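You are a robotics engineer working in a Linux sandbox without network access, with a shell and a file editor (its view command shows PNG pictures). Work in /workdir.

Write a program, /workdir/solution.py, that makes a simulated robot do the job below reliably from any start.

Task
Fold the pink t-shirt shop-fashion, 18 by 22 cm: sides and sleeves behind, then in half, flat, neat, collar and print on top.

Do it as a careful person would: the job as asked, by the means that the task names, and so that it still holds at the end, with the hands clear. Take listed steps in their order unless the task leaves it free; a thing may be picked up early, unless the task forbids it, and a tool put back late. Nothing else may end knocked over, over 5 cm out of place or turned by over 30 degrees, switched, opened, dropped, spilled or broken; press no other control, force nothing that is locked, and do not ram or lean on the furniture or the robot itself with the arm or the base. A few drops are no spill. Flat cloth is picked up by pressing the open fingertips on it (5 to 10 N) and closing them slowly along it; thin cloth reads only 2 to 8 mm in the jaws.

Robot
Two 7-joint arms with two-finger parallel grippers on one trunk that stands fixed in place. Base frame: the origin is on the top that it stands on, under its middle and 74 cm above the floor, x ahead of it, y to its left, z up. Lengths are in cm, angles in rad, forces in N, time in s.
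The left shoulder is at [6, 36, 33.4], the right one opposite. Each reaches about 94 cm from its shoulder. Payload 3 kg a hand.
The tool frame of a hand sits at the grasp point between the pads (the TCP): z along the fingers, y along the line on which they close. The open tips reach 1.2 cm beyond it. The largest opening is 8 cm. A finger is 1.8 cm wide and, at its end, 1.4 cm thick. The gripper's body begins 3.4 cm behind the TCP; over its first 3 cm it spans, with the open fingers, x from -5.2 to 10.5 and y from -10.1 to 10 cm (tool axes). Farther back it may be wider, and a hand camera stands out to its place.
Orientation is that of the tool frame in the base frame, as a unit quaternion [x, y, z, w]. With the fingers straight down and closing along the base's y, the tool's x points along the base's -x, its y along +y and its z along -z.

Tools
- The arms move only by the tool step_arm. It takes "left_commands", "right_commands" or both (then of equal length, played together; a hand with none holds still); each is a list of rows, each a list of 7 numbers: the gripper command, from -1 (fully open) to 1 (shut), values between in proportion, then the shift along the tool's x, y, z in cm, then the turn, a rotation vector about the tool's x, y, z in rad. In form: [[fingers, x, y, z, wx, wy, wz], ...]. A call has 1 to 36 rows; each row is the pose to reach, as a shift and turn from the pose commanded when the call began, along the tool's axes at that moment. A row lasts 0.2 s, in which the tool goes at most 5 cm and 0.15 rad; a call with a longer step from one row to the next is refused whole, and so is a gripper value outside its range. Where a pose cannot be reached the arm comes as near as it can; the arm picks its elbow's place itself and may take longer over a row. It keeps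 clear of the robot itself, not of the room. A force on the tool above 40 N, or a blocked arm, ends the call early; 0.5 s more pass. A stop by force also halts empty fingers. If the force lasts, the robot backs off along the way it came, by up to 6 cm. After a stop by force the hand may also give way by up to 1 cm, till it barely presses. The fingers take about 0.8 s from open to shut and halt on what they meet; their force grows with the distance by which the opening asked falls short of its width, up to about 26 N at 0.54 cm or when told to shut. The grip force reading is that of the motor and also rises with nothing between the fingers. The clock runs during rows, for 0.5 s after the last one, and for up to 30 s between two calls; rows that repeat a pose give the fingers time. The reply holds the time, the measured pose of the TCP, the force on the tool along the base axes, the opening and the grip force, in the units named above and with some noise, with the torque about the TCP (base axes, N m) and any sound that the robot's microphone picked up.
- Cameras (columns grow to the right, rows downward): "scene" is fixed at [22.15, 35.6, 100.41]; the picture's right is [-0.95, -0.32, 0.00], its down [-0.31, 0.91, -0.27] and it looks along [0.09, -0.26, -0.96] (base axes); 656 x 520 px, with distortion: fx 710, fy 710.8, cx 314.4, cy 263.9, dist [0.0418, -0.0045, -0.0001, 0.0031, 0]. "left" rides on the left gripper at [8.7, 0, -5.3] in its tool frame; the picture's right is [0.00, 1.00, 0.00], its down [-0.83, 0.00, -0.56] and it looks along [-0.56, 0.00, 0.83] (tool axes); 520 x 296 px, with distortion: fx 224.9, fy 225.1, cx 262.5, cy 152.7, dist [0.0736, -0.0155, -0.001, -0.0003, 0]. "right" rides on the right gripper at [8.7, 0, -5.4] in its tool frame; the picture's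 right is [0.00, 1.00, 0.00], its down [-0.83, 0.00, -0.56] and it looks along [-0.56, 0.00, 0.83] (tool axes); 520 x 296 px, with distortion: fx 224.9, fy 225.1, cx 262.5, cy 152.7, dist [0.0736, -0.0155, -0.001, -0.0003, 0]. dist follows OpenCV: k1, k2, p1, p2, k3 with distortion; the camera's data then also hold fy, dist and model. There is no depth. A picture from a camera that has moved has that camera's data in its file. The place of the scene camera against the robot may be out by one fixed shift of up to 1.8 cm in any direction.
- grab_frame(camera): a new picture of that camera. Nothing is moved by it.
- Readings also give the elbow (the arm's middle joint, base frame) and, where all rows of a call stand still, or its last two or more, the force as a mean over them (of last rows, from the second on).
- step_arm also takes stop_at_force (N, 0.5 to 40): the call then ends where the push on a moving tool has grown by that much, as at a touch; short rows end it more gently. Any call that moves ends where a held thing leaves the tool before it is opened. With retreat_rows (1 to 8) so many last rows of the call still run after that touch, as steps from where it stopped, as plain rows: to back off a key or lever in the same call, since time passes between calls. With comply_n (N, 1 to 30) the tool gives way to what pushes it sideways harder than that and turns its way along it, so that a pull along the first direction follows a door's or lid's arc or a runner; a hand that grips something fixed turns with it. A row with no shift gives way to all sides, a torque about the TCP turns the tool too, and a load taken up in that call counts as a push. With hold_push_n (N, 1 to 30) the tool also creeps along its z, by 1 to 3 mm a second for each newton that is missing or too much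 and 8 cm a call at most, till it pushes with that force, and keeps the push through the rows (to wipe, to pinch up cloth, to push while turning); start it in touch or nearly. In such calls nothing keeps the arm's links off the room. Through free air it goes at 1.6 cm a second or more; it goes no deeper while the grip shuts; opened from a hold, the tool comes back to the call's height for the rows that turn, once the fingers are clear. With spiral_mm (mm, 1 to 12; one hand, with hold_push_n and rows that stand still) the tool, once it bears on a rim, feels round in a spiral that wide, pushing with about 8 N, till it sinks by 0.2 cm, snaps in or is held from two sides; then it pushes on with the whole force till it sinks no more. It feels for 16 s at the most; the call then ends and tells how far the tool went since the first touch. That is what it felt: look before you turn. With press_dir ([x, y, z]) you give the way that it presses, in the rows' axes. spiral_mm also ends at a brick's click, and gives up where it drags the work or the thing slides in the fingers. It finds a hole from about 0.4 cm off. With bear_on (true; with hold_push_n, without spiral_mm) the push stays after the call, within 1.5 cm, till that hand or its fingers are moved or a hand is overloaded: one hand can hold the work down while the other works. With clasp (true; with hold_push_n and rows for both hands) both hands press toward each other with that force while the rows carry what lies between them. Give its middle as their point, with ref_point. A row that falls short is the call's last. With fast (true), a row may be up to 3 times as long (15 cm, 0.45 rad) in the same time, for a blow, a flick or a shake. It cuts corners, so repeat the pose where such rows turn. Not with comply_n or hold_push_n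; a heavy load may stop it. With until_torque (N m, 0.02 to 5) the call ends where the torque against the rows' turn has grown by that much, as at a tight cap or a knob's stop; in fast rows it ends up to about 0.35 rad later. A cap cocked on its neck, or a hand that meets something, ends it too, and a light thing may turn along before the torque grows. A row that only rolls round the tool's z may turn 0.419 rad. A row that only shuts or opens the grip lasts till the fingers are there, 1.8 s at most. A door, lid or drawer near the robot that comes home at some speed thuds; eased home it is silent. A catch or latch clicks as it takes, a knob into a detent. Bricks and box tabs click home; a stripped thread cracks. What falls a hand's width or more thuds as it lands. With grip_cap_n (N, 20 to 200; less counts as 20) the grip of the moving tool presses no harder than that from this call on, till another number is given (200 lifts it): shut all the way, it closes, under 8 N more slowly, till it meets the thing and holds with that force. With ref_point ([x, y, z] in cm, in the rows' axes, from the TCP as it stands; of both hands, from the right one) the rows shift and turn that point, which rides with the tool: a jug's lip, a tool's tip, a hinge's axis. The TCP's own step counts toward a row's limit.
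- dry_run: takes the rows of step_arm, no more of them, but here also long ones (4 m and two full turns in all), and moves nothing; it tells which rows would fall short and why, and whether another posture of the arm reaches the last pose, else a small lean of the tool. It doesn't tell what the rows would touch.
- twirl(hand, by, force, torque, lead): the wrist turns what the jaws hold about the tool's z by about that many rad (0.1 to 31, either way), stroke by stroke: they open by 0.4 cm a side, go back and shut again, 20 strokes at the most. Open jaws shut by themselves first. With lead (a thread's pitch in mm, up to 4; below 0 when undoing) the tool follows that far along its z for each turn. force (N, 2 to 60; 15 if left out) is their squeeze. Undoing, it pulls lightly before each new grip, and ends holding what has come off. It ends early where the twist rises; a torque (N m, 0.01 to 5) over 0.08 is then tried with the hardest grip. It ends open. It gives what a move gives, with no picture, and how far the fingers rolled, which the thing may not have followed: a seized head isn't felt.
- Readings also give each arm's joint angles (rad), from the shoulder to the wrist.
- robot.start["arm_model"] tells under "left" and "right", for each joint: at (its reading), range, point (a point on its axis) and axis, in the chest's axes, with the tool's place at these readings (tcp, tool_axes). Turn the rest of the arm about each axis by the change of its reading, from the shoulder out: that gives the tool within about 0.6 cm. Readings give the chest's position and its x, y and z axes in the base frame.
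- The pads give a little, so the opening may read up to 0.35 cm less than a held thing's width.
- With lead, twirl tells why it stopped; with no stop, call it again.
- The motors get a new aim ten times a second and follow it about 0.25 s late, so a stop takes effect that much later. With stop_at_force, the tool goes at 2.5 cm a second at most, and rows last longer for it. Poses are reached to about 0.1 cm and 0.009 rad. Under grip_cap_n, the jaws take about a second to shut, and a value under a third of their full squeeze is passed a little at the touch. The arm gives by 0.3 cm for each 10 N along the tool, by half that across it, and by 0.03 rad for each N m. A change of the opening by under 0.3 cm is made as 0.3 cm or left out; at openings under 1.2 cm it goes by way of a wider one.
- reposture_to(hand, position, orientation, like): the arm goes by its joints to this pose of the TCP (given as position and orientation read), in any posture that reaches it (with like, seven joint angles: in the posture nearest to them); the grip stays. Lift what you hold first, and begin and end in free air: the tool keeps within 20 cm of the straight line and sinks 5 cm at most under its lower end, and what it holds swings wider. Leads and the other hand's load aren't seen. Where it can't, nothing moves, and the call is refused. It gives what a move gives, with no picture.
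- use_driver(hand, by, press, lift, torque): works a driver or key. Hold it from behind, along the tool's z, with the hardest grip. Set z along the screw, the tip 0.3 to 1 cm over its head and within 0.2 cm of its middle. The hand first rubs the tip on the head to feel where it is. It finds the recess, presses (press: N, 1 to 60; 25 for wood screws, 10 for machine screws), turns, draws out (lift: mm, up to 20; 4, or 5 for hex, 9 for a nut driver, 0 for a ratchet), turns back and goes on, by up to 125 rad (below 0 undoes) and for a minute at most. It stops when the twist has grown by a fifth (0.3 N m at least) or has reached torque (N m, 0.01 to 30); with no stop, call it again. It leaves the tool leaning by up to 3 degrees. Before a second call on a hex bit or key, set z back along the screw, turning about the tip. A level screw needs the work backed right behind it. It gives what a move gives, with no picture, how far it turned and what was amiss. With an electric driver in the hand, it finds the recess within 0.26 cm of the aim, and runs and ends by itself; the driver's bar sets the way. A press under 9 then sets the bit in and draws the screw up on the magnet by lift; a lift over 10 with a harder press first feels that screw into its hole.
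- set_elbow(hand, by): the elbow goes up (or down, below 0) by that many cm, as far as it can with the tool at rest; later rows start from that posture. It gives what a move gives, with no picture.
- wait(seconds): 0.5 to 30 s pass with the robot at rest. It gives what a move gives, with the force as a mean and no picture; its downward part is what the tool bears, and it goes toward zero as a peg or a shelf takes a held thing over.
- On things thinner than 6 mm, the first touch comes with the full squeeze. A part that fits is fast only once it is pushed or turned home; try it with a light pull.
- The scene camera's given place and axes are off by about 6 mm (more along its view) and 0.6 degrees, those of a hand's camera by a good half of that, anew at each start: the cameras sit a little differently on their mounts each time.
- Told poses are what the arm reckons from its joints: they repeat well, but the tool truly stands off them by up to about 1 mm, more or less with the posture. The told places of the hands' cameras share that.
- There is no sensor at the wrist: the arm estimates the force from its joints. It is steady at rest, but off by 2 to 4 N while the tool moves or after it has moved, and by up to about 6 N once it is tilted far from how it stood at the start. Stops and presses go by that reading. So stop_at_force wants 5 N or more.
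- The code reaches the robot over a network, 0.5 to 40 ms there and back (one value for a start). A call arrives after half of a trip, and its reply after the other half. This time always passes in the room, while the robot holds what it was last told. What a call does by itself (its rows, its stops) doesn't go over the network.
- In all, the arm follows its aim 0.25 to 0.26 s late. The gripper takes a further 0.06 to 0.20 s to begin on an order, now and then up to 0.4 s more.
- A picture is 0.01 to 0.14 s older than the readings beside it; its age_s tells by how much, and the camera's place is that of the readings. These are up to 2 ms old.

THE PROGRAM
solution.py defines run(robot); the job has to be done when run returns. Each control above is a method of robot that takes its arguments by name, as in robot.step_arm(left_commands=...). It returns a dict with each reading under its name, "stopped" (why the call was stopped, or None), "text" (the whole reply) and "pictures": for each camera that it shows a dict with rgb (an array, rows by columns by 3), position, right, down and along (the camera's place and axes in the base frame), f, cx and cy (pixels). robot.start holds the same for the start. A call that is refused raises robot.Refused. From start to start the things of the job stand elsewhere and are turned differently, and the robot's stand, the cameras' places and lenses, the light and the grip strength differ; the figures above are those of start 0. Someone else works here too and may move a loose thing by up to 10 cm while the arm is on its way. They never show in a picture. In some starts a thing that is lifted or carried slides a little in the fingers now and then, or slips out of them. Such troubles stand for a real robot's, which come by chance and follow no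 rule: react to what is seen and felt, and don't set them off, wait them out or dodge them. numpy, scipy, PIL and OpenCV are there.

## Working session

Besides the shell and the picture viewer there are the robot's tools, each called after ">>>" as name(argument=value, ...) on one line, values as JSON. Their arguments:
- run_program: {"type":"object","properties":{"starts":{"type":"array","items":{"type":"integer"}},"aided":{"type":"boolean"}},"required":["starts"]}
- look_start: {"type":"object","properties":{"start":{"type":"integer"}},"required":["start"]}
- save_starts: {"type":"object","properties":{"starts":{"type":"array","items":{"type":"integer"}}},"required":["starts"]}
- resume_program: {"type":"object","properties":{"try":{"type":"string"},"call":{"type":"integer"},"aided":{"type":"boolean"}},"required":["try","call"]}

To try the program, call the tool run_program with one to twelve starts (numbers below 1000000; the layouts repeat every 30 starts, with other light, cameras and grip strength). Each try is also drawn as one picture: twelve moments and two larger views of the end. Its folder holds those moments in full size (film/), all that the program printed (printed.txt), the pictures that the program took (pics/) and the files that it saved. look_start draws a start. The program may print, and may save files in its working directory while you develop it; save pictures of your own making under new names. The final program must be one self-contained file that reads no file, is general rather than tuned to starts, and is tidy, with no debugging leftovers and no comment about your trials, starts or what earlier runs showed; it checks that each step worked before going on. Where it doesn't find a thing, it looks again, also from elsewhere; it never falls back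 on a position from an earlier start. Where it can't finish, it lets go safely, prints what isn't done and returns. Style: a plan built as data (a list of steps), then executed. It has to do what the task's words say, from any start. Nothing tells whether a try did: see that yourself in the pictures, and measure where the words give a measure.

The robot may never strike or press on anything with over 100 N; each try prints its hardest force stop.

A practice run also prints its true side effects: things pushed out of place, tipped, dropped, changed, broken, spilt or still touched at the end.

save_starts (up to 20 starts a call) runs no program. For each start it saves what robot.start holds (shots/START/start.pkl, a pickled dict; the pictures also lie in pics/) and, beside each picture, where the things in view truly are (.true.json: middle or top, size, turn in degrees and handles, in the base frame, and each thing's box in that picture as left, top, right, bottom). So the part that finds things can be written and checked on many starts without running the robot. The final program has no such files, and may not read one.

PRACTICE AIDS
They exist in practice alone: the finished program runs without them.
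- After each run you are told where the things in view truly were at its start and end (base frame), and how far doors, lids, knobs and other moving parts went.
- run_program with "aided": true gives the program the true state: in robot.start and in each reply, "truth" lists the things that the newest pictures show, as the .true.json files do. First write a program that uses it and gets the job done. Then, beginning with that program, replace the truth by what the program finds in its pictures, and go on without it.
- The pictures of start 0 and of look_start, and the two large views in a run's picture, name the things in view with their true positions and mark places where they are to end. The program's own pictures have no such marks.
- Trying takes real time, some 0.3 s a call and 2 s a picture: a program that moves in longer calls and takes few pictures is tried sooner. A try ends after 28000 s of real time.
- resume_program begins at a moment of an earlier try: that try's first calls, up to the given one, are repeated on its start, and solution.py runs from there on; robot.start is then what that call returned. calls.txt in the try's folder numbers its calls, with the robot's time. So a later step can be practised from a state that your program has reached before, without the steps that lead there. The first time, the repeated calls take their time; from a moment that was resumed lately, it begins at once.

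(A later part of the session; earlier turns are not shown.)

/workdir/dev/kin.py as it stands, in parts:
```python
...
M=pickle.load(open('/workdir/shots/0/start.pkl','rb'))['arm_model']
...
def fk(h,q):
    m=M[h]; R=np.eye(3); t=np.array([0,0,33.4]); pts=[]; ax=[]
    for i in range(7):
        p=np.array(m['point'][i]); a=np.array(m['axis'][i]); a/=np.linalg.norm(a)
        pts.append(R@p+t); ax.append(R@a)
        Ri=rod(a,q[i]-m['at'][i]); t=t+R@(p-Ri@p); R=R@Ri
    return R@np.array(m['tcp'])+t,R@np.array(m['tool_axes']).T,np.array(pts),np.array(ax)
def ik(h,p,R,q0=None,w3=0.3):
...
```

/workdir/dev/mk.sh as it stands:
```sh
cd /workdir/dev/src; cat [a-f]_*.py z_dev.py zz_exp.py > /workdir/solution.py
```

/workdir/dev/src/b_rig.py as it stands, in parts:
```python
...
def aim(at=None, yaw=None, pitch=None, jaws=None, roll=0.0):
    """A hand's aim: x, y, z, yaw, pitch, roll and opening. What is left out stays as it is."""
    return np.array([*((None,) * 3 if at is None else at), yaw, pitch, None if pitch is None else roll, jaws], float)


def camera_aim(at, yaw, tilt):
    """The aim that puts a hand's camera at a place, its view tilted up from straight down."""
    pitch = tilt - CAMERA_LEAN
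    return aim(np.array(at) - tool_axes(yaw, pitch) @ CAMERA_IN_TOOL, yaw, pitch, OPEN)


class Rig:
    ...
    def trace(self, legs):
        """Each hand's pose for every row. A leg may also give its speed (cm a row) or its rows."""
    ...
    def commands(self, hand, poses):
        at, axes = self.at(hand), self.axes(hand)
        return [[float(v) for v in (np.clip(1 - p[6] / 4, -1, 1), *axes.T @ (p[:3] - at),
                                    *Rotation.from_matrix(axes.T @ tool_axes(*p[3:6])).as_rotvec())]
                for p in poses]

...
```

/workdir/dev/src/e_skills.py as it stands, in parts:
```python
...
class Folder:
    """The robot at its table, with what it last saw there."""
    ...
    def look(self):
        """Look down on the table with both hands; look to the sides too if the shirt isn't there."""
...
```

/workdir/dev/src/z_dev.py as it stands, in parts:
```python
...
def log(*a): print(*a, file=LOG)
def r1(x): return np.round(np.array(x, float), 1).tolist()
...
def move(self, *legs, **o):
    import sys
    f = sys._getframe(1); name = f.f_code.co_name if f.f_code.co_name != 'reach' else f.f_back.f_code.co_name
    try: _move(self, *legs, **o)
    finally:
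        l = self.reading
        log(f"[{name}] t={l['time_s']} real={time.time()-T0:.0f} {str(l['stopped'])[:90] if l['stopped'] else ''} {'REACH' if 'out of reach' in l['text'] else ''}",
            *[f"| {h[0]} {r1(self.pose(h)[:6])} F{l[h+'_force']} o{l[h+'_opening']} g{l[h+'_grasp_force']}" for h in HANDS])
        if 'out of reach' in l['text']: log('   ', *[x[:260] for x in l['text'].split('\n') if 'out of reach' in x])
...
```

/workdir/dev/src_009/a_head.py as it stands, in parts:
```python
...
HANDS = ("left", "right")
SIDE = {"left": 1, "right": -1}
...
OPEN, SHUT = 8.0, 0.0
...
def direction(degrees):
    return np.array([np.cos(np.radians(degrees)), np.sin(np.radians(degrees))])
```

View /workdir/runs/010_start1/film.png

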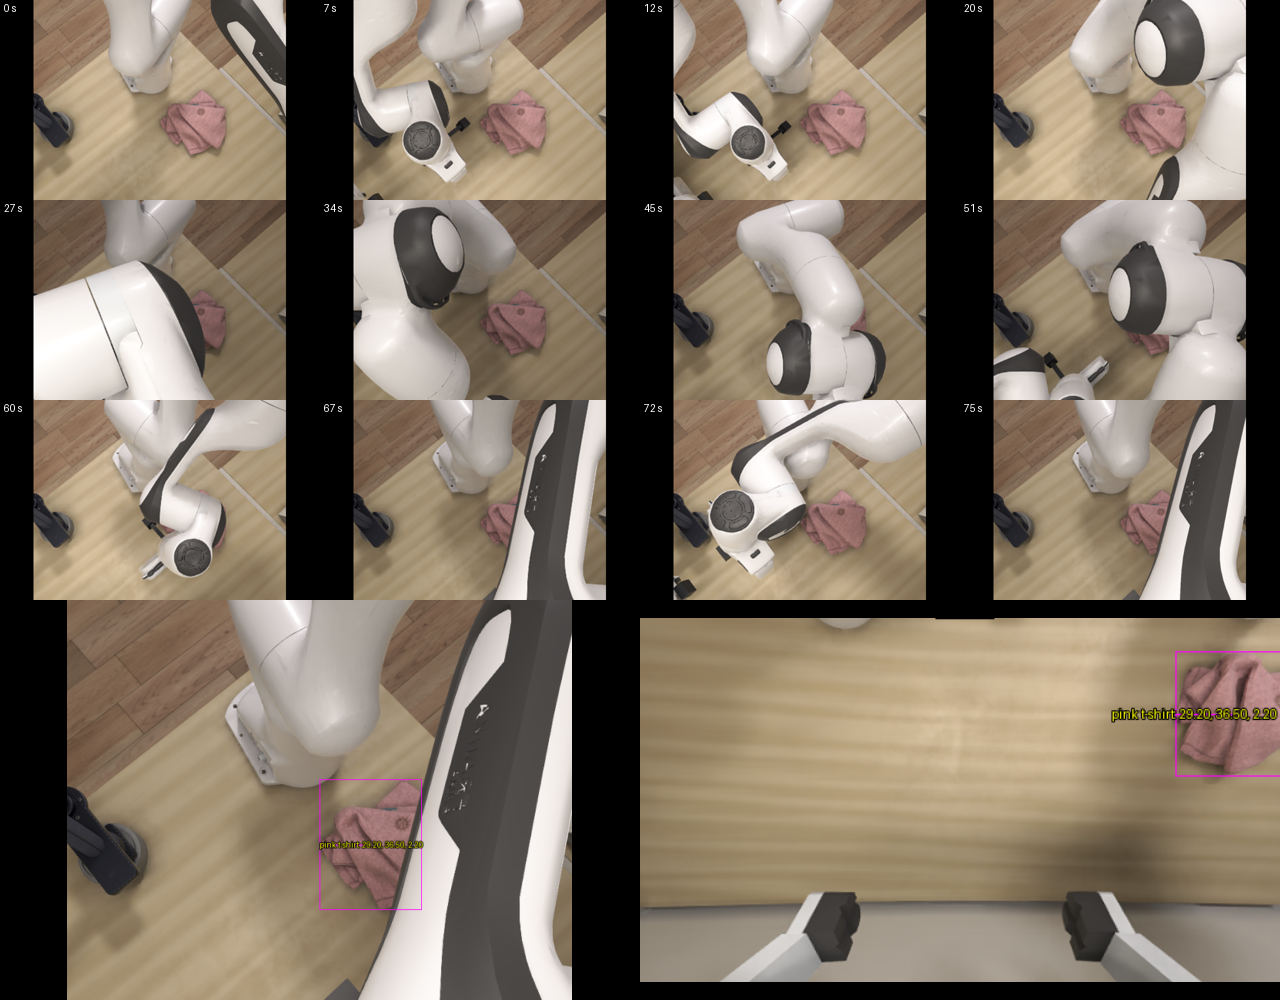

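```bash
cd /workdir/dev; cat > t4.py <<'E'
exec(open('kin.py').read())
from scipy.spatial.transform import Rotation
def tool_axes(yaw, pitch, roll=0.0):
    return Rotation.from_euler("ZXY", [yaw, roll, -pitch], degrees=True).as_matrix() @ np.diag([-1.0, 1.0, -1.0])
print(np.round(M['left']['range'],2)); print(np.round(M['right']['range'],2))
for pitch in (0,-15,-30):
  for z in (1.5,13,25):
    for r in (24,27,30,34,40):
        q,e=ik('left',np.array([6+r,36,z]),tool_axes(0,pitch),w3=10); pts=fk('left',q)[2]
        print(pitch,z,r,round(e,1),q.round(2),pts[3].round(0),pts[5].round(0))
E
python t4.py
```

```text
[[-2.86  2.86]
 [-1.73  1.73]
 [-2.86  2.86]
 [ 0.1   3.04]
 [-2.86  2.86]
 [-0.58  3.12]
 [-3.65  2.08]]
[[-2.86  2.86]
 [-1.73  1.73]
 [-2.86  2.86]
 [ 0.1   3.04]
 [-2.86  2.86]
 [-0.58  3.12]
 [-3.65  2.08]]
0 1.5 24 1.1 [ 0.24  0.32 -0.47  3.02 -0.86 -0.2   0.63] [23. 36. 61.] [24. 42. 22.]
0 1.5 27 0.5 [ 0.02  0.29 -0.06  3.02 -0.11 -0.16  0.08] [23. 36. 61.] [25. 37. 22.]
0 1.5 30 0.0 [-0.    0.29 -0.    2.95  0.   -0.11 -0.  ] [23. 36. 61.] [27. 36. 22.]
0 1.5 34 0.0 [ 0.    0.32 -0.    2.84  0.   -0.02 -0.  ] [24. 36. 61.] [31. 36. 22.]
0 1.5 40 0.0 [-0.    0.38  0.    2.67 -0.    0.09  0.  ] [25. 36. 60.] [37. 36. 22.]
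0 13 24 2.6 [-0.95 -1.    1.35  3.02  1.24  1.07 -0.8 ] [-2. 10. 52.] [27. 30. 34.]
0 13 27 3.0 [-0.   -0.29  0.    3.02  0.    0.48 -0.  ] [ 5. 36. 66.] [28. 36. 34.]
0 13 30 0.6 [-0.   -0.27  0.    3.02  0.    0.41 -0.  ] [ 5. 36. 66.] [28. 36. 34.]
0 13 34 0.0 [-0.   -0.17  0.    2.92  0.    0.4  -0.  ] [ 9. 36. 66.] [31. 36. 34.]
0 13 40 0.0 [-0.   -0.02  0.    2.73 -0.    0.43 -0.  ] [14. 36. 65.] [37. 36. 34.]
0 25 24 1.9 [-0.   -0.92  0.    3.02  0.    1.08 -0.  ] [-14.  36.  59.] [23. 36. 47.]
0 25 27 0.0 [-0.   -0.85  0.    3.02  0.    0.97 -0.  ] [-12.  36.  61.] [24. 36. 46.]
0 25 30 0.0 [-0.   -0.7   0.    2.94  0.    0.91 -0.  ] [-8. 36. 63.] [27. 36. 46.]
0 25 34 0.0 [-0.   -0.54  0.    2.83  0.    0.85 -0.  ] [-3. 36. 65.] [31. 36. 46.]
0 25 40 0.0 [-0.   -0.33  0.    2.66  0.    0.82 -0.  ] [ 4. 36. 66.] [37. 36. 46.]
-15 1.5 24 0.0 [-0.    0.21  0.    2.98 -0.    0.21  0.  ] [21. 36. 63.] [27. 36. 24.]
-15 1.5 27 0.0 [-0.    0.24  0.    2.9  -0.    0.26  0.  ] [21. 36. 62.] [30. 36. 24.]
-15 1.5 30 0.0 [-0.    0.27  0.    2.81 -0.    0.32  0.  ] [22. 36. 62.] [33. 36. 24.]
-15 1.5 34 0.0 [-0.    0.32  0.    2.69 -0.    0.39  0.  ] [24. 36. 61.] [37. 36. 24.]
-15 1.5 40 0.0 [-0.    0.4   0.    2.51 -0.    0.49  0.  ] [26. 36. 59.] [43. 36. 24.]
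-15 13 24 0.8 [-0.   -0.34  0.    3.02  0.    0.74 -0.  ] [ 3. 36. 66.] [28. 36. 35.]
-15 13 27 0.0 [-0.   -0.27  0.    2.96 -0.    0.72 -0.  ] [ 5. 36. 66.] [30. 36. 35.]
-15 13 30 0.0 [-0.   -0.18  0.    2.86 -0.    0.72 -0.  ] [ 8. 36. 66.] [33. 36. 35.]
-15 13 34 0.0 [-0.   -0.08  0.    2.74 -0.    0.74 -0.  ] [12. 36. 66.] [37. 36. 35.]
-15 13 40 0.0 [-0.    0.07  0.    2.55 -0.    0.79 -0.  ] [16. 36. 64.] [43. 36. 35.]
-15 25 24 0.0 [-0.   -0.75  0.    2.92  0.    1.23 -0.  ] [-9. 36. 62.] [27. 36. 47.]
-15 25 27 0.0 [-0.   -0.62  0.    2.84  0.    1.18 -0.  ] [-6. 36. 64.] [30. 36. 47.]
-15 25 30 0.0 [-0.   -0.51  0.    2.76  0.    1.15 -0.  ] [-2. 36. 65.] [33. 36. 47.]
-15 25 34 0.0 [-0.   -0.37  0.    2.65  0.    1.13 -0.  ] [ 2. 36. 66.] [37. 36. 47.]
-15 25 40 0.0 [-0.   -0.18  0.    2.46 -0.    1.12 -0.  ] [ 8. 36. 66.] [43. 36. 47.]
-30 1.5 24 0.0 [-0.    0.27  0.    2.82 -0.    0.58  0.  ] [22. 36. 62.] [33. 36. 24.]
-30 1.5 27 0.0 [-0.    0.3   0.    2.73 -0.    0.63  0.  ] [23. 36. 61.] [36. 36. 24.]
-30 1.5 30 0.0 [-0.    0.34  0.    2.64 -0.    0.69  0.  ] [24. 36. 60.] [39. 36. 24.]
-30 1.5 34 0.0 [-0.    0.4   0.    2.51 -0.    0.76  0.  ] [26. 36. 59.] [43. 36. 24.]
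-30 1.5 40 0.0 [-0.    0.49 -0.    2.31 -0.    0.86  0.  ] [28. 36. 57.] [49. 36. 24.]
-30 13 24 0.0 [-0.   -0.19  0.    2.87 -0.    0.99 -0.  ] [ 8. 36. 66.] [33. 36. 35.]
-30 13 27 0.0 [-0.   -0.11  0.    2.77 -0.    1.   -0.  ] [11. 36. 66.] [36. 36. 35.]
-30 13 30 0.0 [-0.   -0.03  0.    2.68 -0.    1.02 -0.  ] [13. 36. 65.] [39. 36. 35.]
-30 13 34 0.0 [-0.    0.07  0.    2.55 -0.    1.05  0.  ] [16. 36. 64.] [43. 36. 35.]
-30 13 40 0.0 [-0.    0.21  0.    2.35 -0.    1.11  0.  ] [21. 36. 63.] [49. 36. 35.]
-30 25 24 0.0 [-0.   -0.51  0.    2.76 -0.    1.42 -0.  ] [-2. 36. 65.] [33. 36. 47.]
-30 25 27 0.0 [-0.   -0.41  0.    2.68 -0.    1.4  -0.  ] [ 1. 36. 66.] [36. 36. 47.]
-30 25 30 0.0 [-0.   -0.31  0.    2.59 -0.    1.39 -0.  ] [ 4. 36. 66.] [39. 36. 47.]
-30 25 34 0.0 [-0.   -0.19  0.    2.47 -0.    1.39 -0.  ] [ 8. 36. 66.] [43. 36. 47.]
-30 25 40 0.0 [-0.   -0.02 -0.    2.27 -0.    1.41  0.  ] [14. 36. 65.] [49. 36. 47.]
```

```bash
cd /workdir; python - <<'E'
s=open('dev/src/z_dev.py').read()
s=s.replace('''g{l[h+'_grasp_force']}" for h in HANDS])''','''g{l[h+'_grasp_force']} q{r1(l[h+'_joint angles'])}" for h in HANDS])''')
open('dev/src/z_dev.py','w').write(s)
E
cp dev/src/zz_exp.py dev/zz_exp_010.py
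cat > dev/src/zz_exp.py <<'E'


def run(robot):
    F = Folder(robot); F.look(); rig = F.rig
    q0 = {h: [-SIDE[h] * -0.5, -0.4, 0, 1.9, 0, 1.9, 0.5 * SIDE[h]] for h in HANDS}
    q0 = {h: rig.reading[h + '_joint angles'] for h in HANDS}
    def home():
        rig.move({h: aim((None, None, 25)) for h in HANDS})
        rig.move({h: camera_aim((35, 14.5 * SIDE[h], 57), 0, 11) for h in HANDS})
        for h in HANDS:
            q = np.array(rig.reading[h + '_joint angles'])
            if abs(q[2]) > .25:
                try:
                    rig.reading = robot.reposture_to(hand=h, position=rig.reading[h + '_position'], orientation=rig.reading[h + '_orientation'], like=q0[h])
                    log('REPOSTURE', h, r1(q), r1(rig.reading[h + '_joint angles']), rig.reading['time_s'], rig.reading['text'][:200].replace('\n', ' '))
                except robot.Refused as e: log('REFUSED', e)
    def go(name, *legs):
        log('JOB', name)
        paths = rig.trace(legs); n = len(paths['left']); step = n // 30 + 1
        t = time.time()
        r = robot.dry_run(**{h + '_commands': rig.commands(h, p[::-step][::-1]) for h, p in paths.items()})
        log('DRY', round(time.time() - t, 1), [k for k in r if 'left' not in k and 'right' not in k], r['text'][:500].replace('\n', ' // '))
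        try:
            for leg in legs: rig.move(leg)
        except Trouble as e: log('TROUBLE', e)
        home()
    def hover(p, yaw, pitch, d): return aim(np.r_[p, 2.2] - d * tool_axes(yaw, pitch)[:, 2], yaw, pitch, OPEN)
    def side(name, g, line=9):
        legs = [{h: hover(*v, d) for h, v in g.items()} for d in (21, 11, 1)]
        for share in (.25, .5, .75, 1):
            c, s = direction(180 * share)
            legs.append({h: aim((v[0][0], np.sign(v[0][1]) * (line + (abs(v[0][1]) - line) * c) - (3.5 * np.sign(v[0][1]) if share == 1 else 0), 3 + .8 * s * (abs(v[0][1]) - line))) for h, v in g.items()})
        go(name, *legs)
    W = F.wall; case = int(robot.start['left_position'][1] > 50.5); log('CASE', W, case)
    both = lambda x, y, z, pitch, tip: {h: aim((x, SIDE[h] * y, z), -90 * SIDE[h], pitch, OPEN, roll=SIDE[h] * tip) for h in HANDS}
    if case == 0:
        x1 = min(W - 4.5, 66); x0 = x1 - 44; pf = 15 if W < 70 else 10
        go('a lay', both(x1 - 11, 12.4, 45, 0, 35), both(x1 - 1, 12.4, 42, 0, 50), both(x0 + 7, 12.4, 3, 0, -20), both(x0 + 3.5, 12.4, 3, 0, -20), both(x0 + 8, 12.4, 15, 0, -20))
        side('a own-near', {'left': ((x0 + 10.8, 22), 0, -25), 'right': ((x1 - 2.2, 14.2), 0, pf)})
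        side('a own-near R', {'right': ((x0 + 10.8, -22), 0, -25), 'left': ((x1 - 2.2, -14.2), 0, pf)})
        side('a own-far', {'right': ((x0 + 10.8, 22), 0, 0), 'left': ((x1 - 2.2, 14.2), 0, pf)})
        side('a own-far R', {'left': ((x0 + 10.8, -22), 0, 0), 'right': ((x1 - 2.2, -14.2), 0, pf)})
        for pitch in (0, 8):
            go(f'a half {pitch}', both(x0 + 12, 9, 22, pitch, -20), both(x0 + 8, 7.5, 13, pitch, -20), both(x0 + 4.3, 7, 3, pitch, 0), both(x0 + 12, 7, 16, pitch, 0), both(W - 13, 7, 4, pitch, 0))
    else:
        x1 = W - 7.2; x0 = x1 - 44
        go('b lay', both(x0 + 11, 12.4, 45, 0, -20), both(x0 - 2, 12.4, 42, 0, -35), both(x1 - 7, 12.4, 3, 0, 0), both(x1 - 4.5, 12.4, 3, 0, 0), both(x1 - 7, 12.4, 15, 0, 0))
        for pitch in (0, -20):
            side(f'b own-far {pitch}', {'right': ((x0 + 2.2, 14.2), 0, pitch), 'left': ((x1 - 10.8, 22), 0, 0)})
            side(f'b own-far R {pitch}', {'left': ((x0 + 2.2, -14.2), 0, pitch), 'right': ((x1 - 10.8, -22), 0, 0)})
        for pitch in (0, 8):
            go(f'b half {pitch}', both(x1 - 8, 9, 22, pitch, 0), both(x1 - 4.3, 7, 3, pitch, 0), both(x1 - 22, 7, 16, pitch, 0), both(x0 + 4.3, 7, 4, pitch, -20), both(x0 + 1, 7, 4, pitch, -20), both(x0 + 6, 7, 16, pitch, -20))
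E
sh dev/mk.sh
```

```text
(no output)
```

>>> run_program(starts=[0,30,1,5,2,7], aided=true)

```text
start 0: the program crashed; ended at 58 s after 38 calls; force stops 2, the hardest at 41 N; side effects: none; picture: runs/011_start0/film.png
truly, at the start (base frame, cm): pink t-shirt middle [28.0, 33.8, 2.2], its own corners (two of the hem, then the upper outer ends) [[31.8, 29.7, 0.3], [27.3, 34.0, 0.2], [32.9, 38.8, 0.1], [18.4, 26.1, 0.2]], the middle of its top edge [23.3, 37.1, 0.2], 22% lying open; gear clock leaflet middle [50.3, 76.5, 9.3], turned -90.0 degrees
truly, at the end (base frame, cm): pink t-shirt middle [28.0, 33.8, 2.2], its own corners (two of the hem, then the upper outer ends) [[31.8, 29.7, 0.3], [27.3, 34.0, 0.2], [32.9, 38.8, 0.1], [18.4, 26.1, 0.2]], the middle of its top edge [23.3, 37.1, 0.2], 22% lying open
Traceback (most recent call last):
  File "solution.py", line 805, in run
    side(f'b own-far {pitch}', {'right': ((x0 + 2.2, 14.2), 0, pitch), 'left': ((x1 - 10.8, 22), 0, 0)})
    ~~~~^^^^^^^^^^^^^^^^^^^^^^^^^^^^^^^^^^^^^^^^^^^^^^^^^^^^^^^^^^^^^^^^^^^^^^^^^^^^^^^^^^^^^^^^^^^^^^^^
  File "solution.py", line 789, in side
    go(name, *legs)
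    ~~^^^^^^^^^^^^^
  File "solution.py", line 782, in go
    home()
    ~~~~^^
  File "solution.py", line 765, in home
    rig.move({h: camera_aim((35, 14.5 * SIDE[h], 57), 0, 11) for h in HANDS})
    ~~~~~~~~^^^^^^^^^^^^^^^^^^^^^^^^^^^^^^^^^^^^^^^^^^^^^^^^^^^^^^^^^^^^^^^^^
  File "solution.py", line 713, in move
    try: _move(self, *legs, **o)
         ~~~~~^^^^^^^^^^^^^^^^^^
  File "solution.py", line 122, in move
    raise Trouble(str(self.reading["stopped"]))
<run_path>.Trouble: stopped in row 3 (left hand): the force on the tool passed its limit at 41 N (the readings are from after the stop) (hand on the other arm); the commanded pose is now the measured one

start 30: the program ran to its end; ended at 130 s after 75 calls; force stops 0; side effects: none; picture: runs/011_start30/film.png
truly, at the start (base frame, cm): pink t-shirt middle [28.0, 33.8, 2.2], its own corners (two of the hem, then the upper outer ends) [[31.8, 29.7, 0.3], [27.3, 34.0, 0.2], [32.9, 38.8, 0.1], [18.4, 26.1, 0.2]], the middle of its top edge [23.3, 37.1, 0.2], 22% lying open
truly, at the end (base frame, cm): pink t-shirt middle [28.0, 33.8, 2.2], its own corners (two of the hem, then the upper outer ends) [[31.8, 29.7, 0.3], [27.3, 34.0, 0.2], [32.9, 38.8, 0.1], [18.4, 26.1, 0.2]], the middle of its top edge [23.3, 37.1, 0.2], 22% lying open

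start 1: the program ran to its end; ended at 129 s after 74 calls; force stops 1, the hardest at 40 N; side effects: none; picture: runs/011_start1/film.png
truly, at the start (base frame, cm): pink t-shirt middle [29.2, 36.5, 2.2], its own corners (two of the hem, then the upper outer ends) [[33.5, 32.9, 0.3], [28.5, 36.6, 0.2], [33.5, 42.1, 0.1], [20.7, 27.7, 0.2]], the middle of its top edge [24.1, 39.2, 0.2], 22% lying open
truly, at the end (base frame, cm): pink t-shirt middle [29.2, 36.5, 2.2], its own corners (two of the hem, then the upper outer ends) [[33.5, 32.9, 0.3], [28.5, 36.6, 0.2], [33.5, 42.1, 0.1], [20.7, 27.7, 0.2]], the middle of its top edge [24.1, 39.2, 0.2], 22% lying open

start 5: the program crashed; ended at 56 s after 39 calls; force stops 2, the hardest at 43 N; side effects: none; picture: runs/011_start5/film.png
truly, at the start (base frame, cm): pink t-shirt middle [25.8, 23.6, 2.2], its own corners (two of the hem, then the upper outer ends) [[28.3, 18.6, 0.3], [25.2, 24.0, 0.2], [31.9, 27.1, 0.1], [14.5, 18.8, 0.2]], the middle of its top edge [22.2, 28.1, 0.2], 22% lying open; gear clock leaflet middle [55.4, 71.5, 9.3], turned -90.0 degrees
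truly, at the end (base frame, cm): pink t-shirt middle [25.8, 23.6, 2.2], its own corners (two of the hem, then the upper outer ends) [[28.3, 18.6, 0.3], [25.2, 24.0, 0.2], [31.9, 27.1, 0.1], [14.5, 18.8, 0.2]], the middle of its top edge [22.2, 28.1, 0.2], 22% lying open
Traceback (most recent call last):
  File "solution.py", line 805, in run
    side(f'b own-far {pitch}', {'right': ((x0 + 2.2, 14.2), 0, pitch), 'left': ((x1 - 10.8, 22), 0, 0)})
    ~~~~^^^^^^^^^^^^^^^^^^^^^^^^^^^^^^^^^^^^^^^^^^^^^^^^^^^^^^^^^^^^^^^^^^^^^^^^^^^^^^^^^^^^^^^^^^^^^^^^
  File "solution.py", line 789, in side
    go(name, *legs)
    ~~^^^^^^^^^^^^^
  File "solution.py", line 782, in go
    home()
    ~~~~^^
  File "solution.py", line 765, in home
    rig.move({h: camera_aim((35, 14.5 * SIDE[h], 57), 0, 11) for h in HANDS})
    ~~~~~~~~^^^^^^^^^^^^^^^^^^^^^^^^^^^^^^^^^^^^^^^^^^^^^^^^^^^^^^^^^^^^^^^^^
  File "solution.py", line 713, in move
    try: _move(self, *legs, **o)
         ~~~~~^^^^^^^^^^^^^^^^^^
  File "solution.py", line 122, in move
    raise Trouble(str(self.reading["stopped"]))
<run_path>.Trouble: stopped in row 3 (left hand): the force on the tool passed its limit at 43 N (the readings are from after the stop) (hand on the other arm); the commanded pose is now the measured one

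start 2: the program ran to its end; ended at 124 s after 73 calls; force stops 1, the hardest at 40 N; side effects: none; picture: runs/011_start2/film.png
truly, at the start (base frame, cm): pink t-shirt middle [32.2, 25.9, 2.2], its own corners (two of the hem, then the upper outer ends) [[33.6, 20.5, 0.3], [31.7, 26.4, 0.2], [38.9, 27.9, 0.1], [20.1, 23.7, 0.2]], the middle of its top edge [29.7, 31.1, 0.2], 22% lying open
truly, at the end (base frame, cm): pink t-shirt middle [31.7, 25.7, 1.9], its own corners (two of the hem, then the upper outer ends) [[33.3, 20.0, 0.2], [31.7, 26.4, 0.2], [39.0, 28.0, 0.1], [19.7, 23.4, 0.1]], the middle of its top edge [29.4, 31.1, 0.2], 22% lying open

start 7: the program crashed; ended at 56 s after 38 calls; force stops 1, the hardest at 40 N; side effects: none; picture: runs/011_start7/film.png
truly, at the start (base frame, cm): pink t-shirt middle [33.1, 37.7, 2.2], its own corners (two of the hem, then the upper outer ends) [[36.2, 33.0, 0.3], [32.4, 38.0, 0.2], [38.6, 41.9, 0.1], [22.4, 31.4, 0.1]], the middle of its top edge [28.9, 41.6, 0.2], 22% lying open; gear clock leaflet middle [60.3, 76.5, 9.3], turned -90.0 degrees
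truly, at the end (base frame, cm): pink t-shirt middle [33.1, 37.7, 2.2], its own corners (two of the hem, then the upper outer ends) [[36.2, 33.0, 0.3], [32.4, 38.0, 0.2], [38.6, 41.9, 0.1], [22.4, 31.4, 0.1]], the middle of its top edge [28.9, 41.6, 0.2], 22% lying open
Traceback (most recent call last):
  File "solution.py", line 805, in run
    side(f'b own-far {pitch}', {'right': ((x0 + 2.2, 14.2), 0, pitch), 'left': ((x1 - 10.8, 22), 0, 0)})
    ~~~~^^^^^^^^^^^^^^^^^^^^^^^^^^^^^^^^^^^^^^^^^^^^^^^^^^^^^^^^^^^^^^^^^^^^^^^^^^^^^^^^^^^^^^^^^^^^^^^^
  File "solution.py", line 789, in side
    go(name, *legs)
    ~~^^^^^^^^^^^^^
  File "solution.py", line 782, in go
    home()
    ~~~~^^
  File "solution.py", line 765, in home
    rig.move({h: camera_aim((35, 14.5 * SIDE[h], 57), 0, 11) for h in HANDS})
    ~~~~~~~~^^^^^^^^^^^^^^^^^^^^^^^^^^^^^^^^^^^^^^^^^^^^^^^^^^^^^^^^^^^^^^^^^
  File "solution.py", line 713, in move
    try: _move(self, *legs, **o)
         ~~~~~^^^^^^^^^^^^^^^^^^
  File "solution.py", line 122, in move
    raise Trouble(str(self.reading["stopped"]))
<run_path>.Trouble: stopped in row 3 (left hand): the force on the tool passed its limit at 40 N (the readings are from after the stop); the commanded pose is now the measured one
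```

```bash
cd /workdir/runs; cat > ../dev/lg.sh <<'E'
sed -E 's/ real=[0-9]+//; s/ F\[[^]]*\]//g; s/ o[0-9.]+ g[-0-9.]+//g; s/the readings.*one//; s/, /,/g; s/-?0\.[0-4]([],])/0\1/g' "$@"
E
sh ../dev/lg.sh 011_start7/log.txt | cut -c1-330
```

```text
[look] t=2.9   | l [40.9,14.4,48.7,0,-23.2,0] q[0,0,0.6,1.9,0,1.9,0] | r [40.9,-14.6,48.7,0,-23.0,0] q[0.5,0,0,1.9,0,1.8,0.5]
CASE 71.25 1
JOB b lay
DRY 0.5 ['stopped','text','every row is in reach','truth','pictures'] every row is in reach
[go] t=6.5   | l [31.0,12.5,45.0,-90,0,-20] q[0,-0.5,0,2.2,0,1.7,-1.1] | r [31.1,-12.4,45.0,90,0,20] q[0.8,-0.5,0,2.2,0,1.7,-0.9]
[go] t=7.7   | l [18.0,12.4,42.0,-90,0,-34.9] q[0,-0.7,0,2.5,0.5,1.9,-1.0] | r [18.0,-12.4,42.0,89.8,0,34.7] q[0.8,-0.7,0,2.5,0,1.8,-0.8]
[go] t=10.8   | l [57.0,12.4,3.0,-90,0,0] q[0,0.6,0,2.1,0,0,-0.9] | r [56.8,-12.3,2.8,90,0,0.6] q[0.6,0.6,0,2.1,0,0,-1.3]
[go] t=11.5   | l [59.6,12.5,3.0,-89.6,0,0] q[0,0.6,0,2.0,0,0.5,-1.0] | r [59.5,-12.4,3.0,89.7,0,0] q[0.6,0.6,0,2.1,0,0.5,-1.3]
[go] t=12.6   | l [57.0,12.5,15.0,-90,0,0] q[0,0,0,2.2,0,0.7,-1.0] | r [57.0,-12.4,15.0,90,0,0] q[0.7,0,0,2.2,0,0.7,-1.2]
[home] t=13.8   | l [57.0,12.4,25.1,-90,0,0] q[0,0,0,2.1,0,0.9,-1.1] | r [57.0,-12.4,25.0,90,0,0] q[0.7,0,0,2.1,0,0.9,-1.2]
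[home] t=17.1   | l [40.9,14.5,48.7,0,-23.4,0] q[0,0,0,1.9,0,1.9,0] | r [40.9,-14.4,48.8,0,-23.0,0] q[0.7,0,0,1.9,0,1.8,0.5]
REPOSTURE left [0,0,0,1.9,0,1.9,0] [0,0,0.6,1.9,0,1.9,0] 18.2 time_s: 18.2 left_position: [40.93,14.48,48.7] left_orientation: [0.001,0.979,0.001,-0.203] left_force: [1.4,0,0] left_moment: [-0.05,0.16,-0.14] left_opening: 8.0 left_grasp_force: 0.1 
JOB b own-far 0
DRY 0.9 ['stopped','text','every row is in reach','truth','pictures'] every row is in reach
[go] t=20.7   | l [53.3,22.0,23.2,0,0,0] q[0,0,0.5,2.4,0,0.8,0] | r [22.1,14.3,23.4,0,0,0] q[1.0,0,0,2.3,0,0.8,1.3]
[go] t=21.9   | l [53.2,22.0,13.1,0,0,0] q[0,0,0.5,2.4,0,0.5,0] | r [22.3,14.3,13.2,0,0,0] q[1.0,0,0,2.3,0,0.6,1.3]
[go] t=23.0   | l [53.4,22.0,3.3,0,0,0] q[0,0.5,0,2.4,-0.5,0,0.6] | r [22.3,14.2,3.2,0,0,0] q[1.1,0.5,0,2.3,0,0,1.4]
[go] t=23.9   | l [53.1,18.2,10,0,0,0] q[0,0,0.5,2.4,0,0.5,0.6] | r [22.2,12.6,5.9,0,0,0] q[1.1,0,0,2.3,0,0,1.4]
[go] t=25.1   | l [53.2,9.0,13.5,0,0,0] q[0,0,0.5,2.2,0,0.6,0.7] | r [22.3,9.0,7.2,0,0,0] q[1.0,0,0,2.5,0,0,1.3]
[go] t=26.2   | l [53.3,0,10,0,0,0] q[0,0.5,0.5,2.0,0,0.7,0.9] | r [22.3,5.4,6.0,0,0,0] q[1.0,0,0,2.6,0,0,1.3]
[go] t=27.3   | l [53.2,-7.5,3.1,0,0,0] q[0,0.8,0,1.8,-0.5,0.6,1.1] | r [22.2,0,3.0,0,0,0] q[1.0,0,0,2.7,0,0,1.3]
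[home] t=28.8   | l [53.2,-7.4,25.0,0,0.5,0] q[0,0,0.6,1.8,0,1.0,0.9] | r [22.2,0,25.0,0,0,0] q[0.9,0,0,2.7,0,0.8,1.1]
[home] t=31.9   | l [41.0,14.6,48.8,0,-23.2,0] q[-1.3,0.6,2.1,1.9,0,1.8,0.9] | r [41.0,-14.6,48.7,0,-23.2,0] q[0.7,0,0,1.9,0,1.8,0.5]
REPOSTURE left [-1.3,0.6,2.1,1.9,0,1.8,0.9] [0,0,0.6,1.9,0,1.9,0] 35.1 time_s: 35.1 left_position: [40.99,14.56,48.75] left_orientation: [-0.002,0.98,0.001,-0.201] left_force: [0.5,0,-1.4] left_moment: [-0.14,0.04,-0.17] left_opening: 8.0 left_grasp_force: 0.1
JOB b own-far R 0
DRY 0.4 ['stopped','text','every row is in reach','truth','pictures'] every row is in reach
[go] t=38.0   | l [22.2,-14.1,23.2,0,0,0] q[-0.6,0,1.9,2.3,0,0.8,1.0] | r [53.2,-22.1,23.2,0,0,0] q[0.7,0,0,2.4,0,0.8,0]
[go] t=39.1   | l [22.2,-14.2,13.2,0,0,0] q[-0.9,-0.5,2.2,2.3,0.6,0.7,0.8] | r [53.3,-22.0,13.2,0,0,0] q[0.6,0,0,2.4,0,0.5,0]
[go] t=40.3   | l [22.3,-14.2,3.2,0,0,0] q[-1.1,-0.7,2.4,2.2,0.9,0.6,0.7] | r [53.2,-22.1,3.2,0,0,0] q[0.5,0.5,0,2.4,0,0,0]
[go] t=41.3   | l [22.2,-12.7,5.9,0,0,0] q[-1.1,-0.6,2.4,2.3,0.8,0.6,0.7] | r [53.2,-18.1,10,0,0,0] q[0.7,0,0,2.4,0,0.5,0]
[go] t=43.2   | l [22.2,-9.0,7.2,0,0,0] q[-1.0,-0.5,2.3,2.4,0.8,0.5,0.7] | r [53.3,-9.1,13.3,0,0,0] q[0.8,0,0,2.2,0,0.6,0]
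[go] t=44.4   | l [22.3,-5.3,6.0,0,0,0] q[-1.0,-0.5,2.3,2.5,0.9,0,0.6] | r [53.3,0,10,0,0,0] q[0.9,0.5,0,2.0,0,0.6,0.5]
[go] t=45.5   | l [22.3,0,3.0,0,0,0] q[-1.1,-0.5,2.5,2.6,1.0,0,0] | r [53.2,7.4,3.1,0,0,0] q[0.9,0.7,0,1.8,0,0.6,0.6]
[home] t=48.4   | l [22.2,0,25.0,0,0,0] q[0,-0.6,0.9,2.6,0.6,0.9,0.7] | r [53.2,7.4,25.0,0,0,0] q[0.9,0,0,1.8,0,1.0,0.7]
[home] t=49.4  REACH | l [25.0,1.8,28.5,0,-3.4,0] q[0,-0.6,0.8,2.6,0.5,1.1,0.6] | r [50,2.0,30.8,0,-5.7,0] q[0.9,0,0,1.9,0,1.2,0.6]
    left hand out of reach,approached as far as the arm can: row 2 (row 2: the arm would meet the other arm; short by 3.4 cm and 0.035 rad)
REPOSTURE left [0,-0.6,0.8,2.6,0.5,1.1,0.6] [0,-0.8,1.0,2.6,0.8,1.3,0] 50.5 time_s: 50.5 left_position: [25.06,1.77,28.52] left_orientation: [0.002,1.0,0.001,-0.03] left_force: [0,0,0] left_moment: [-0.12,0.05,-0.06] left_opening: 8.0 left_grasp_force: 0.0 left
JOB b own-far -20
DRY 1.0 ['stopped','text','truth','pictures'] left hand would fall short: row 3 (row 3: the arm would meet the other arm; short by 2.3 cm and 0.0 rad; no clear posture reaches the last pose from here; it does with the tool turned by [-0.192,0.192,0] rad about the base axes) // right hand would fall short: row 4 (row 4: the arm w
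[go] t=54.5 stopped in row 4 (left hand): the arm was blocked (hand on the other arm); the commanded p REACH | l [32.5,7.4,26.8,-1.1,-1.6,0] q[0,-0.7,1.0,2.6,0.7,1.1,0] | r [45.2,5.3,28.2,-1.7,-11.0,0] q[-0.5,1.0,1.6,1.9,-0.8,1.4,1.4]
    left hand out of reach,approached as far as the arm can: row 3 (row 3: the arm would meet the other arm; short by 2.3 cm and 0.0 rad)
TROUBLE stopped in row 4 (left hand): the arm was blocked (hand on the other arm); the commanded pose is now the measured one
[home] t=55.2   | l [32.4,7.4,24.5,-0.9,-2.8,0.6] q[0,-0.7,1.1,2.6,0.7,1.1,0] | r [45.1,5.4,25.5,-1.5,-12.1,0] q[0,1.0,1.5,1.9,-0.8,1.4,1.4]
[home] t=56.3 stopped in row 3 (left hand): the force on the tool passed its limit at 40 N (the readings  | l [34.2,8.8,32.3,-4.6,-3.1,2.2] q[0,-0.7,0.9,2.5,0.6,1.3,0] | r [44.9,1.1,30,-3.7,-16.0,-1.0] q[-0.6,1.0,1.6,1.9,-0.7,1.5,1.4]
```

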